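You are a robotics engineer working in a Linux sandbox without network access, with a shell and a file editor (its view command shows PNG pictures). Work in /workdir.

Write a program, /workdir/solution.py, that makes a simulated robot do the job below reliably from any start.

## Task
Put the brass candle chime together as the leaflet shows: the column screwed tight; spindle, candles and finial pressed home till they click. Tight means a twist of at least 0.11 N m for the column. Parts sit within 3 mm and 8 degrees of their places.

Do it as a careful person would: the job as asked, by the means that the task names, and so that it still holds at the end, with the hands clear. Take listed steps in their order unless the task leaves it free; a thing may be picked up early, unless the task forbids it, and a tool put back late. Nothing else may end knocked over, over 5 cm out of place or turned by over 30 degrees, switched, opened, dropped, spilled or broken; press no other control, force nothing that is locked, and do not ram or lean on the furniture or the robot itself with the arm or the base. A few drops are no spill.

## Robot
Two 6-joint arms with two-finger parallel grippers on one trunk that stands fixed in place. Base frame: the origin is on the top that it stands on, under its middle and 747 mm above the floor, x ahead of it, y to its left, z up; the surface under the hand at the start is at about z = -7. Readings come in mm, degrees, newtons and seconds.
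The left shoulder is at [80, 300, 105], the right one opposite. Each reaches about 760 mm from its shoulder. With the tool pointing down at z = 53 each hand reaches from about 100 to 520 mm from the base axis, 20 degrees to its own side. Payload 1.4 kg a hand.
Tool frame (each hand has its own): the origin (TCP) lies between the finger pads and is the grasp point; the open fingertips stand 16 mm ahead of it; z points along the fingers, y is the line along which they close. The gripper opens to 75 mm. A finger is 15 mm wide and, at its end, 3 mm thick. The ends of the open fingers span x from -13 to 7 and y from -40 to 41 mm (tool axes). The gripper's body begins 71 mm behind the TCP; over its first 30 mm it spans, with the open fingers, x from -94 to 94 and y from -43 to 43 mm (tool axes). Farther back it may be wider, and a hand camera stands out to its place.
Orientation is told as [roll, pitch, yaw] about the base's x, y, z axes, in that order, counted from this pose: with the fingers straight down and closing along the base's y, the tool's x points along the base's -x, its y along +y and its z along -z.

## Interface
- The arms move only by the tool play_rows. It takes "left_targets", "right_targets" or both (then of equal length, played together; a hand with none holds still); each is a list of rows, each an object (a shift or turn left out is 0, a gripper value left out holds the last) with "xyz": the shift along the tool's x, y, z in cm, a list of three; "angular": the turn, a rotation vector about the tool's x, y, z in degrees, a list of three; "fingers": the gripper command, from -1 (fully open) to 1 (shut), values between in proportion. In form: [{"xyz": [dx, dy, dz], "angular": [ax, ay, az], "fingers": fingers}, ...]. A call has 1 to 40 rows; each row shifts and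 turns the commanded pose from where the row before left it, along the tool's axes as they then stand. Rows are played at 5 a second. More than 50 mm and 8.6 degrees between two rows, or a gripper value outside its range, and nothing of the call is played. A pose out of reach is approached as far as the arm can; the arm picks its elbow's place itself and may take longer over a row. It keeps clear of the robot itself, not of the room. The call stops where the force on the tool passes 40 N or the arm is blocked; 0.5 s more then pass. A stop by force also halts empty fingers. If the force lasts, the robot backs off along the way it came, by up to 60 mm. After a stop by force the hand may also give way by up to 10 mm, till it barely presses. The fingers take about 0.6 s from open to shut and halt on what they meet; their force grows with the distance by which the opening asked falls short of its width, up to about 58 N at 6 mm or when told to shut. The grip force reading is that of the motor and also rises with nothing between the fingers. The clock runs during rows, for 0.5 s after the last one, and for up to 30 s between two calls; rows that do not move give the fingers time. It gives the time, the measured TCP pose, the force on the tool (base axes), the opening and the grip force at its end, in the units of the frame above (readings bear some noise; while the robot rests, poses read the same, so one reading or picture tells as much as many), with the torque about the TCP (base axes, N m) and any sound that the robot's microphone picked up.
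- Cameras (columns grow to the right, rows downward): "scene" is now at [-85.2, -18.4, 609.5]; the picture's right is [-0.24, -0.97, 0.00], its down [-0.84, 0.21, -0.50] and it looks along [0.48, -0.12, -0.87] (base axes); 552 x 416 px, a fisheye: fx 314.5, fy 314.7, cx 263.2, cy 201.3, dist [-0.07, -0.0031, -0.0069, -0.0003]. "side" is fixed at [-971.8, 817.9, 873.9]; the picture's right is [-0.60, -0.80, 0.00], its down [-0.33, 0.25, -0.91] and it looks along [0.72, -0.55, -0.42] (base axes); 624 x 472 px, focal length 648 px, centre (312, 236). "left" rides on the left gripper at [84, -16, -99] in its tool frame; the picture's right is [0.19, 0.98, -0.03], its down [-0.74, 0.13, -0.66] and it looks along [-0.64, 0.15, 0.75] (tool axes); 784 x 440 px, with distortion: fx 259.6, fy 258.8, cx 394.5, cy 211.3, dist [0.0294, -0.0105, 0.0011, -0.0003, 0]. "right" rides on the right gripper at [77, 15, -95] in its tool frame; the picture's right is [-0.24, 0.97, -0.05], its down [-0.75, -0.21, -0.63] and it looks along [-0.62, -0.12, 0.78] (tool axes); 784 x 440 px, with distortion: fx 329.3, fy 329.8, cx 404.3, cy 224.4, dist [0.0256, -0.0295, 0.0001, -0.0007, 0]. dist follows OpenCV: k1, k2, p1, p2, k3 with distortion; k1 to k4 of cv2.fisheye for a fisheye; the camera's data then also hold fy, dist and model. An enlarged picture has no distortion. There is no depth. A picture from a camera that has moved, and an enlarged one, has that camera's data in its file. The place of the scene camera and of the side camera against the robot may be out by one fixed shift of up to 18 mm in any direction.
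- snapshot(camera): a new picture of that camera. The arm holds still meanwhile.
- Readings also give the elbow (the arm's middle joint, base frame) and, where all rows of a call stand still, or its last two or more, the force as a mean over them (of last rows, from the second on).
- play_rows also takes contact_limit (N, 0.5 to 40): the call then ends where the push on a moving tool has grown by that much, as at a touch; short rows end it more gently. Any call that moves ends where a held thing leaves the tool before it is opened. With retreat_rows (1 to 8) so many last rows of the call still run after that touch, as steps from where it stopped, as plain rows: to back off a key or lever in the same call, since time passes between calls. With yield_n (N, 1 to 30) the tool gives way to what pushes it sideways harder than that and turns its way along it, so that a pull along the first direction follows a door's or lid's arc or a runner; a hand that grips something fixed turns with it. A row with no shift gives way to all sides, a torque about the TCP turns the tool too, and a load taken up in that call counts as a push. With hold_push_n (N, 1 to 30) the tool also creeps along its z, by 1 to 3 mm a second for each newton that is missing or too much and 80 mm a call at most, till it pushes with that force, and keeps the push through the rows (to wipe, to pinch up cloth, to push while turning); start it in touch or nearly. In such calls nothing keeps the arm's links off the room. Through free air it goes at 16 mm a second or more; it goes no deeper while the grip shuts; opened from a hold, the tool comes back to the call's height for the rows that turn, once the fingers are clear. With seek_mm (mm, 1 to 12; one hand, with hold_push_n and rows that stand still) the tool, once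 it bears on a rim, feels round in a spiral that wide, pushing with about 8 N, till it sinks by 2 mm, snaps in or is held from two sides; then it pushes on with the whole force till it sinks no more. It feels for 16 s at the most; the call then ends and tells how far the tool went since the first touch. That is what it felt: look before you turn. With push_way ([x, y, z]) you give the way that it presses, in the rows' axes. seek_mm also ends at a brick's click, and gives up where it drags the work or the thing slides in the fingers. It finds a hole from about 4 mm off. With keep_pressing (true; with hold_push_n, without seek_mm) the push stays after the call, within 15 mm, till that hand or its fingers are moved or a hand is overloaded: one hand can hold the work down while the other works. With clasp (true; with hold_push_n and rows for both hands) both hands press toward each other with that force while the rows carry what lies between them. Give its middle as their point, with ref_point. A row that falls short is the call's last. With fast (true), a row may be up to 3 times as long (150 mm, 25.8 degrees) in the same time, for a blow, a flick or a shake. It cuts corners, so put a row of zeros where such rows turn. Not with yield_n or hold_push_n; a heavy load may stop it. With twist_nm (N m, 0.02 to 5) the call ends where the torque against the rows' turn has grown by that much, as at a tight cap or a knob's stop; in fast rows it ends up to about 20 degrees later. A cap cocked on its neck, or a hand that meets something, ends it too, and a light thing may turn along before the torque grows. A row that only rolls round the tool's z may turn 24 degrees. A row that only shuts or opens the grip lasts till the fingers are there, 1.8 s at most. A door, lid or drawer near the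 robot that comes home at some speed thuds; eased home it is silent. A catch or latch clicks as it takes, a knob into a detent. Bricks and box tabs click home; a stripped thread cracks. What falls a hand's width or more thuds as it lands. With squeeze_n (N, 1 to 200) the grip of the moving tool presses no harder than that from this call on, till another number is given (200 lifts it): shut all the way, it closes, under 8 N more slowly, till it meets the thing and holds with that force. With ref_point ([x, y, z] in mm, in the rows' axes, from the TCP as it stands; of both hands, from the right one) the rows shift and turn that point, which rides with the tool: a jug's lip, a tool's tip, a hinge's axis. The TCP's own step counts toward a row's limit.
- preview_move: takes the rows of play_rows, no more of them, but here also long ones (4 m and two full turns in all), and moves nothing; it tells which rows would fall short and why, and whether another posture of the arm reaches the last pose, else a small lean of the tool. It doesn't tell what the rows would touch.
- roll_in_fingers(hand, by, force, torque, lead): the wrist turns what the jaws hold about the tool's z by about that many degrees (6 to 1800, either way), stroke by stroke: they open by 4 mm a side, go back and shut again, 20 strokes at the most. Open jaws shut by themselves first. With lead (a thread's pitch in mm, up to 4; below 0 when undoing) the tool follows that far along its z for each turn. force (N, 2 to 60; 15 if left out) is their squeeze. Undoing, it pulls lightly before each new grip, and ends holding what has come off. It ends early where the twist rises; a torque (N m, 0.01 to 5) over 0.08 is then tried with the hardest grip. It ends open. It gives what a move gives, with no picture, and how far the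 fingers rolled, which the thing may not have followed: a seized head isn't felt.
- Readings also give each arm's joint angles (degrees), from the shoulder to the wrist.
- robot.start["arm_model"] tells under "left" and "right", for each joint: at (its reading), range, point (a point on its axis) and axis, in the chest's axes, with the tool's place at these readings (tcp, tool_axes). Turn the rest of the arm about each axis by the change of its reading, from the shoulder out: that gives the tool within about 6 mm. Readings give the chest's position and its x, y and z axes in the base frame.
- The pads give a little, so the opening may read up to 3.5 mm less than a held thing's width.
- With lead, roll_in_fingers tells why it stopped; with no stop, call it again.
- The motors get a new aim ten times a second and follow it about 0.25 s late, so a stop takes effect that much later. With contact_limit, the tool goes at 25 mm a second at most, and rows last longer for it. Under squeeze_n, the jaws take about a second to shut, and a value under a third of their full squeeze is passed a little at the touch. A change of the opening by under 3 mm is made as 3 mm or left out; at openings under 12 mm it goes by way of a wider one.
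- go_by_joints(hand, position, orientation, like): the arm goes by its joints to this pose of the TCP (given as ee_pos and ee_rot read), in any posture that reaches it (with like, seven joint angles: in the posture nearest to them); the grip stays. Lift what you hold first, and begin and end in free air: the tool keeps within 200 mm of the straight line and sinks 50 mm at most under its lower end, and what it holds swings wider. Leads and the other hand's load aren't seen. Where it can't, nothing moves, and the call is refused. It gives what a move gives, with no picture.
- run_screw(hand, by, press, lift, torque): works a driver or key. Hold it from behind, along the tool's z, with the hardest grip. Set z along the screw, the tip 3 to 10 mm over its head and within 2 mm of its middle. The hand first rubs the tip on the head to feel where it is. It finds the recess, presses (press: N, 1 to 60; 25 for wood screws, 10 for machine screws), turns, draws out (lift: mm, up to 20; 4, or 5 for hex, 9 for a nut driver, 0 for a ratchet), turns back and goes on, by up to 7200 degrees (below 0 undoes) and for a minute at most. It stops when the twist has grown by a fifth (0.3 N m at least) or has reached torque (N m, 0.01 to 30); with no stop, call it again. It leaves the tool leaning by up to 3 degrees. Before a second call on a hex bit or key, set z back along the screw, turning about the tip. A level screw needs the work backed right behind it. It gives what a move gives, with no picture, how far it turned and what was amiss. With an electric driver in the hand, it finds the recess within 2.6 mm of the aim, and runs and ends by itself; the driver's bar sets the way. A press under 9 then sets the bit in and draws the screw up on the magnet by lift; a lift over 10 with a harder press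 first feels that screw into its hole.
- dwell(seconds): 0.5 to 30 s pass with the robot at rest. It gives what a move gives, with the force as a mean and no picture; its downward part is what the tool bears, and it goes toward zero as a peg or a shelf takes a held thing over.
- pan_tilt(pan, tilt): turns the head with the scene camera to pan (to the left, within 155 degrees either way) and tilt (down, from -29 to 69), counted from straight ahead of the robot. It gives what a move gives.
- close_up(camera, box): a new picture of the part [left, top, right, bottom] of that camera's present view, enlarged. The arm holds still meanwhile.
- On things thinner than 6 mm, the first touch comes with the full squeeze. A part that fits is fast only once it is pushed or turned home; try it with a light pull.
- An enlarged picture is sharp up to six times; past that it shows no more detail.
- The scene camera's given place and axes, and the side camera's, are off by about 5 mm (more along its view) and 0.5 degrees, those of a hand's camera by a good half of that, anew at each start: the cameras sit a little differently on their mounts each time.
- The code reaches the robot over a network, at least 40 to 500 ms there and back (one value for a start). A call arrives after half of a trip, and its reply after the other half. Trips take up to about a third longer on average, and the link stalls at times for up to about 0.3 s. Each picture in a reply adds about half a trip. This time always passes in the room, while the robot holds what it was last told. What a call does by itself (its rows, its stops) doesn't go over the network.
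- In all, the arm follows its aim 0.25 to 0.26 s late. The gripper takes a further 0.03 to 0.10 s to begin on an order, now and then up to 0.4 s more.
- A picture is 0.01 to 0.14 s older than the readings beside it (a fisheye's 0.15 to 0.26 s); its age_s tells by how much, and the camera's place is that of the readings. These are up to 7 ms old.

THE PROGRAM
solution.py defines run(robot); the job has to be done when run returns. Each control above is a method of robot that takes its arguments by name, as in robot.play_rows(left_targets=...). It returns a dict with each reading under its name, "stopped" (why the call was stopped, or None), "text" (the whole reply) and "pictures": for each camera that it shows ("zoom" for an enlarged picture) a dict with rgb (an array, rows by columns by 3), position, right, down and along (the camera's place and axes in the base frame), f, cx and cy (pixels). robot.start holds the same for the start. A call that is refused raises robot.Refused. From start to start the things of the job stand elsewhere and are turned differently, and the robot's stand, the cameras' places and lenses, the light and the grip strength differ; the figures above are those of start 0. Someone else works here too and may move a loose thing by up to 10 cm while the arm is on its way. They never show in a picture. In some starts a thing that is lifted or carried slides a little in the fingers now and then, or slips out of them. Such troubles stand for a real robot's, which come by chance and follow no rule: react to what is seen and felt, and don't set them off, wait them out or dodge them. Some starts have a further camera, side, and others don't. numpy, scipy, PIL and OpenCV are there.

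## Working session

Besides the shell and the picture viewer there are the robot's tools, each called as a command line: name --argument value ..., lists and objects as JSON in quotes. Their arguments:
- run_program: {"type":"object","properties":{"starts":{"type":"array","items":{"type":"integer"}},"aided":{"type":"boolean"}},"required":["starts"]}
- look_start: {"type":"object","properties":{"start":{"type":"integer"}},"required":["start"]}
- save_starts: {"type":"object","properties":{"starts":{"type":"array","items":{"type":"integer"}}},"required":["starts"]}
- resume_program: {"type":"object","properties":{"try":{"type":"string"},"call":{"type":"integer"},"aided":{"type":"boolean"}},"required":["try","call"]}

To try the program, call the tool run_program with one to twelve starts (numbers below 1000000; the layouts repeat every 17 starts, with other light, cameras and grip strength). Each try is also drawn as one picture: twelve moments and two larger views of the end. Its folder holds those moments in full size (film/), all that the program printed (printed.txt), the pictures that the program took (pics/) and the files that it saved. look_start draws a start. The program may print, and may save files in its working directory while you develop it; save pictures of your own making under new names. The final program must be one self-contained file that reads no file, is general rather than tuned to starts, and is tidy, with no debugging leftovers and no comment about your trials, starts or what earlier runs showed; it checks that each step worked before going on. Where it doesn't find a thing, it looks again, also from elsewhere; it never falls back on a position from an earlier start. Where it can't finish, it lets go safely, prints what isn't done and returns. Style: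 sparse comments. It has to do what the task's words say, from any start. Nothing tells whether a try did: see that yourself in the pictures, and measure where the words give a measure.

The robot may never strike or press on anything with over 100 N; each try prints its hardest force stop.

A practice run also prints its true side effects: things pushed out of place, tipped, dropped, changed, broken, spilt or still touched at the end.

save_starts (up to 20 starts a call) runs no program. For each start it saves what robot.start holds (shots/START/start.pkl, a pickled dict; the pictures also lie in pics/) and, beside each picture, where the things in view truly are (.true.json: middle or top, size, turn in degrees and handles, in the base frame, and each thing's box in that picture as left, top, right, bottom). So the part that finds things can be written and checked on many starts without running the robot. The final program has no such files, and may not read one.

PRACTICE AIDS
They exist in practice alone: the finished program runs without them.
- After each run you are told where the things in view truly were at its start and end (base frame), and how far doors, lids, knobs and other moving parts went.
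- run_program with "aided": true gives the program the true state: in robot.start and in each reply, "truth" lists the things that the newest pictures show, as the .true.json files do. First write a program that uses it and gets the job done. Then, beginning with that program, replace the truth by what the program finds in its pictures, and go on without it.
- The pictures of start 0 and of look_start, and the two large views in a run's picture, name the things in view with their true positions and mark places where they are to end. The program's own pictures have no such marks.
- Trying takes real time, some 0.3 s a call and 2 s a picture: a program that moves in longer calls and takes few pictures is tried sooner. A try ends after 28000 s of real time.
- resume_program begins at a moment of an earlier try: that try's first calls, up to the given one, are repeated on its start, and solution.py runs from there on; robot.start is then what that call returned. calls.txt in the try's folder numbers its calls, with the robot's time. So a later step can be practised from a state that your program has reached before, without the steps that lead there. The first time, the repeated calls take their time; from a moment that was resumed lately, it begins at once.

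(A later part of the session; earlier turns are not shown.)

View /workdir/v/m127.jpg

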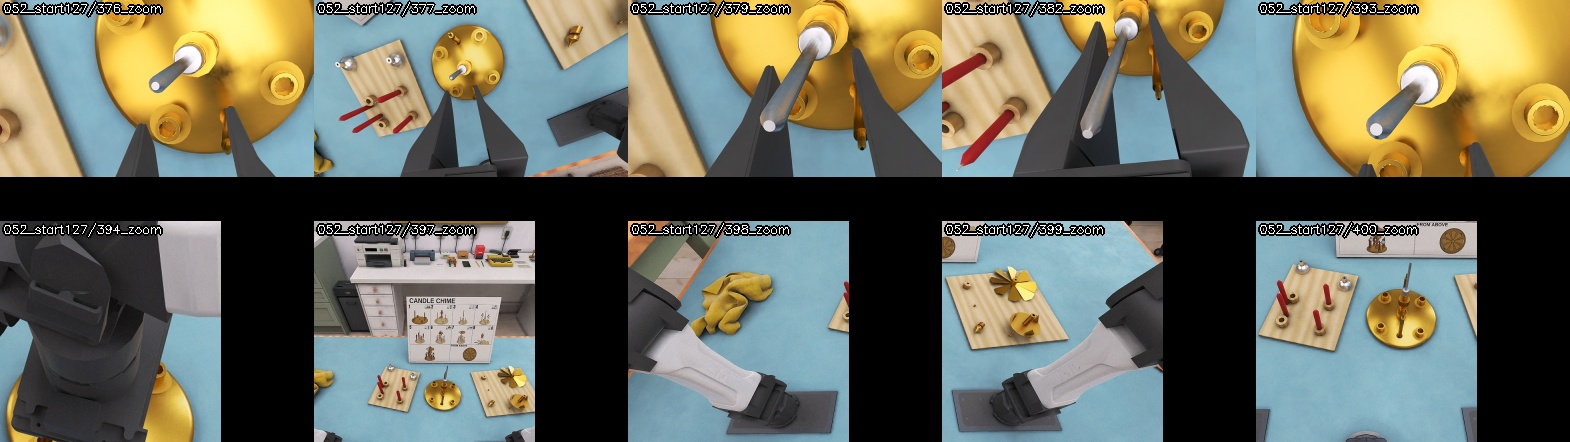

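View /workdir/v/m125.jpg

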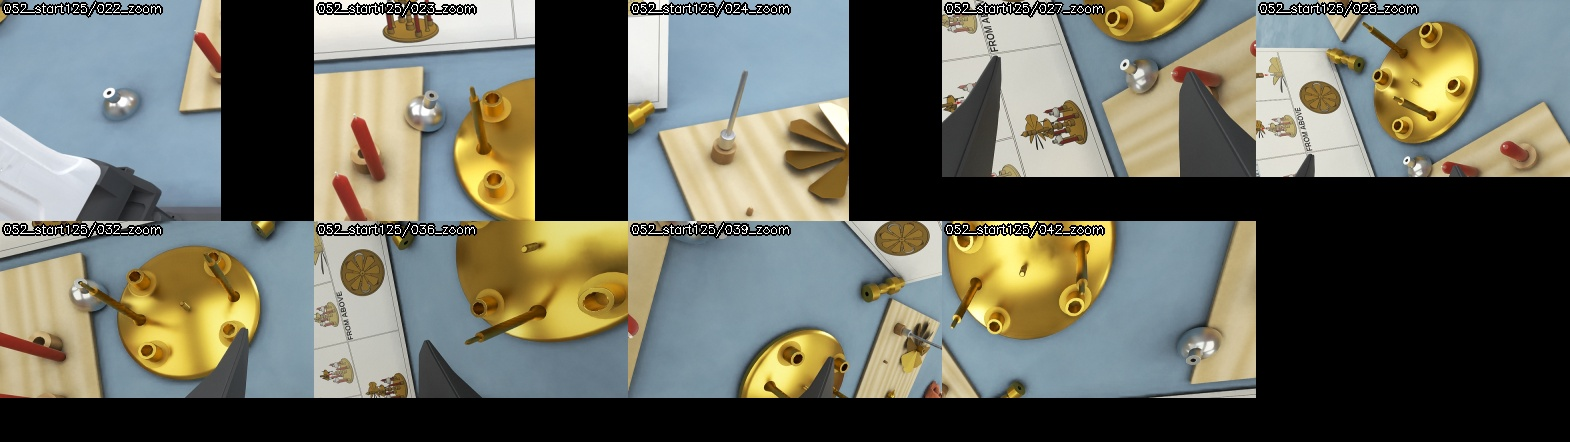

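View /workdir/v/mend.jpg

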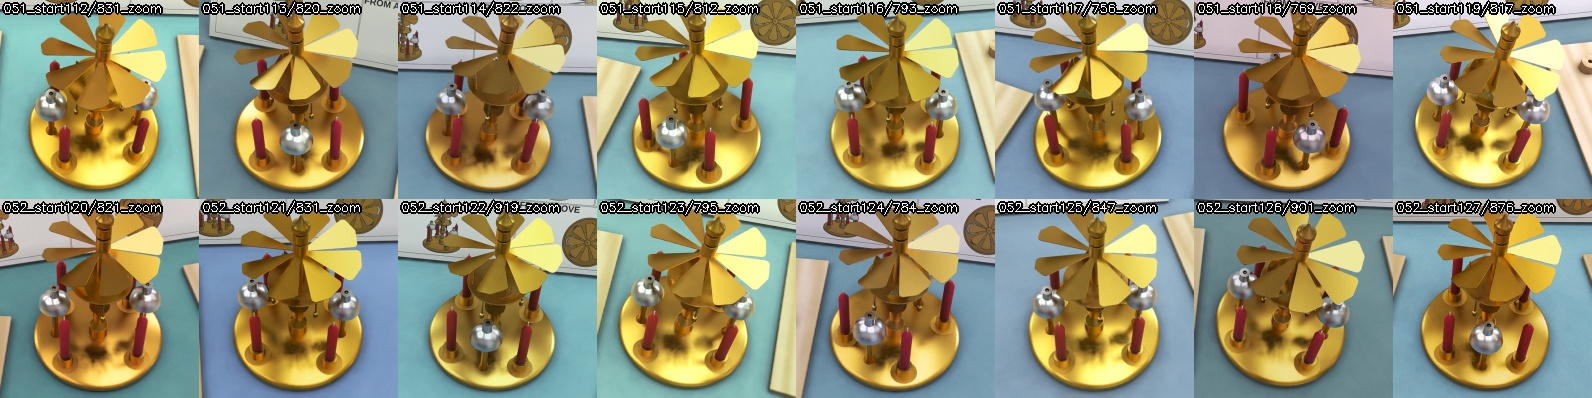

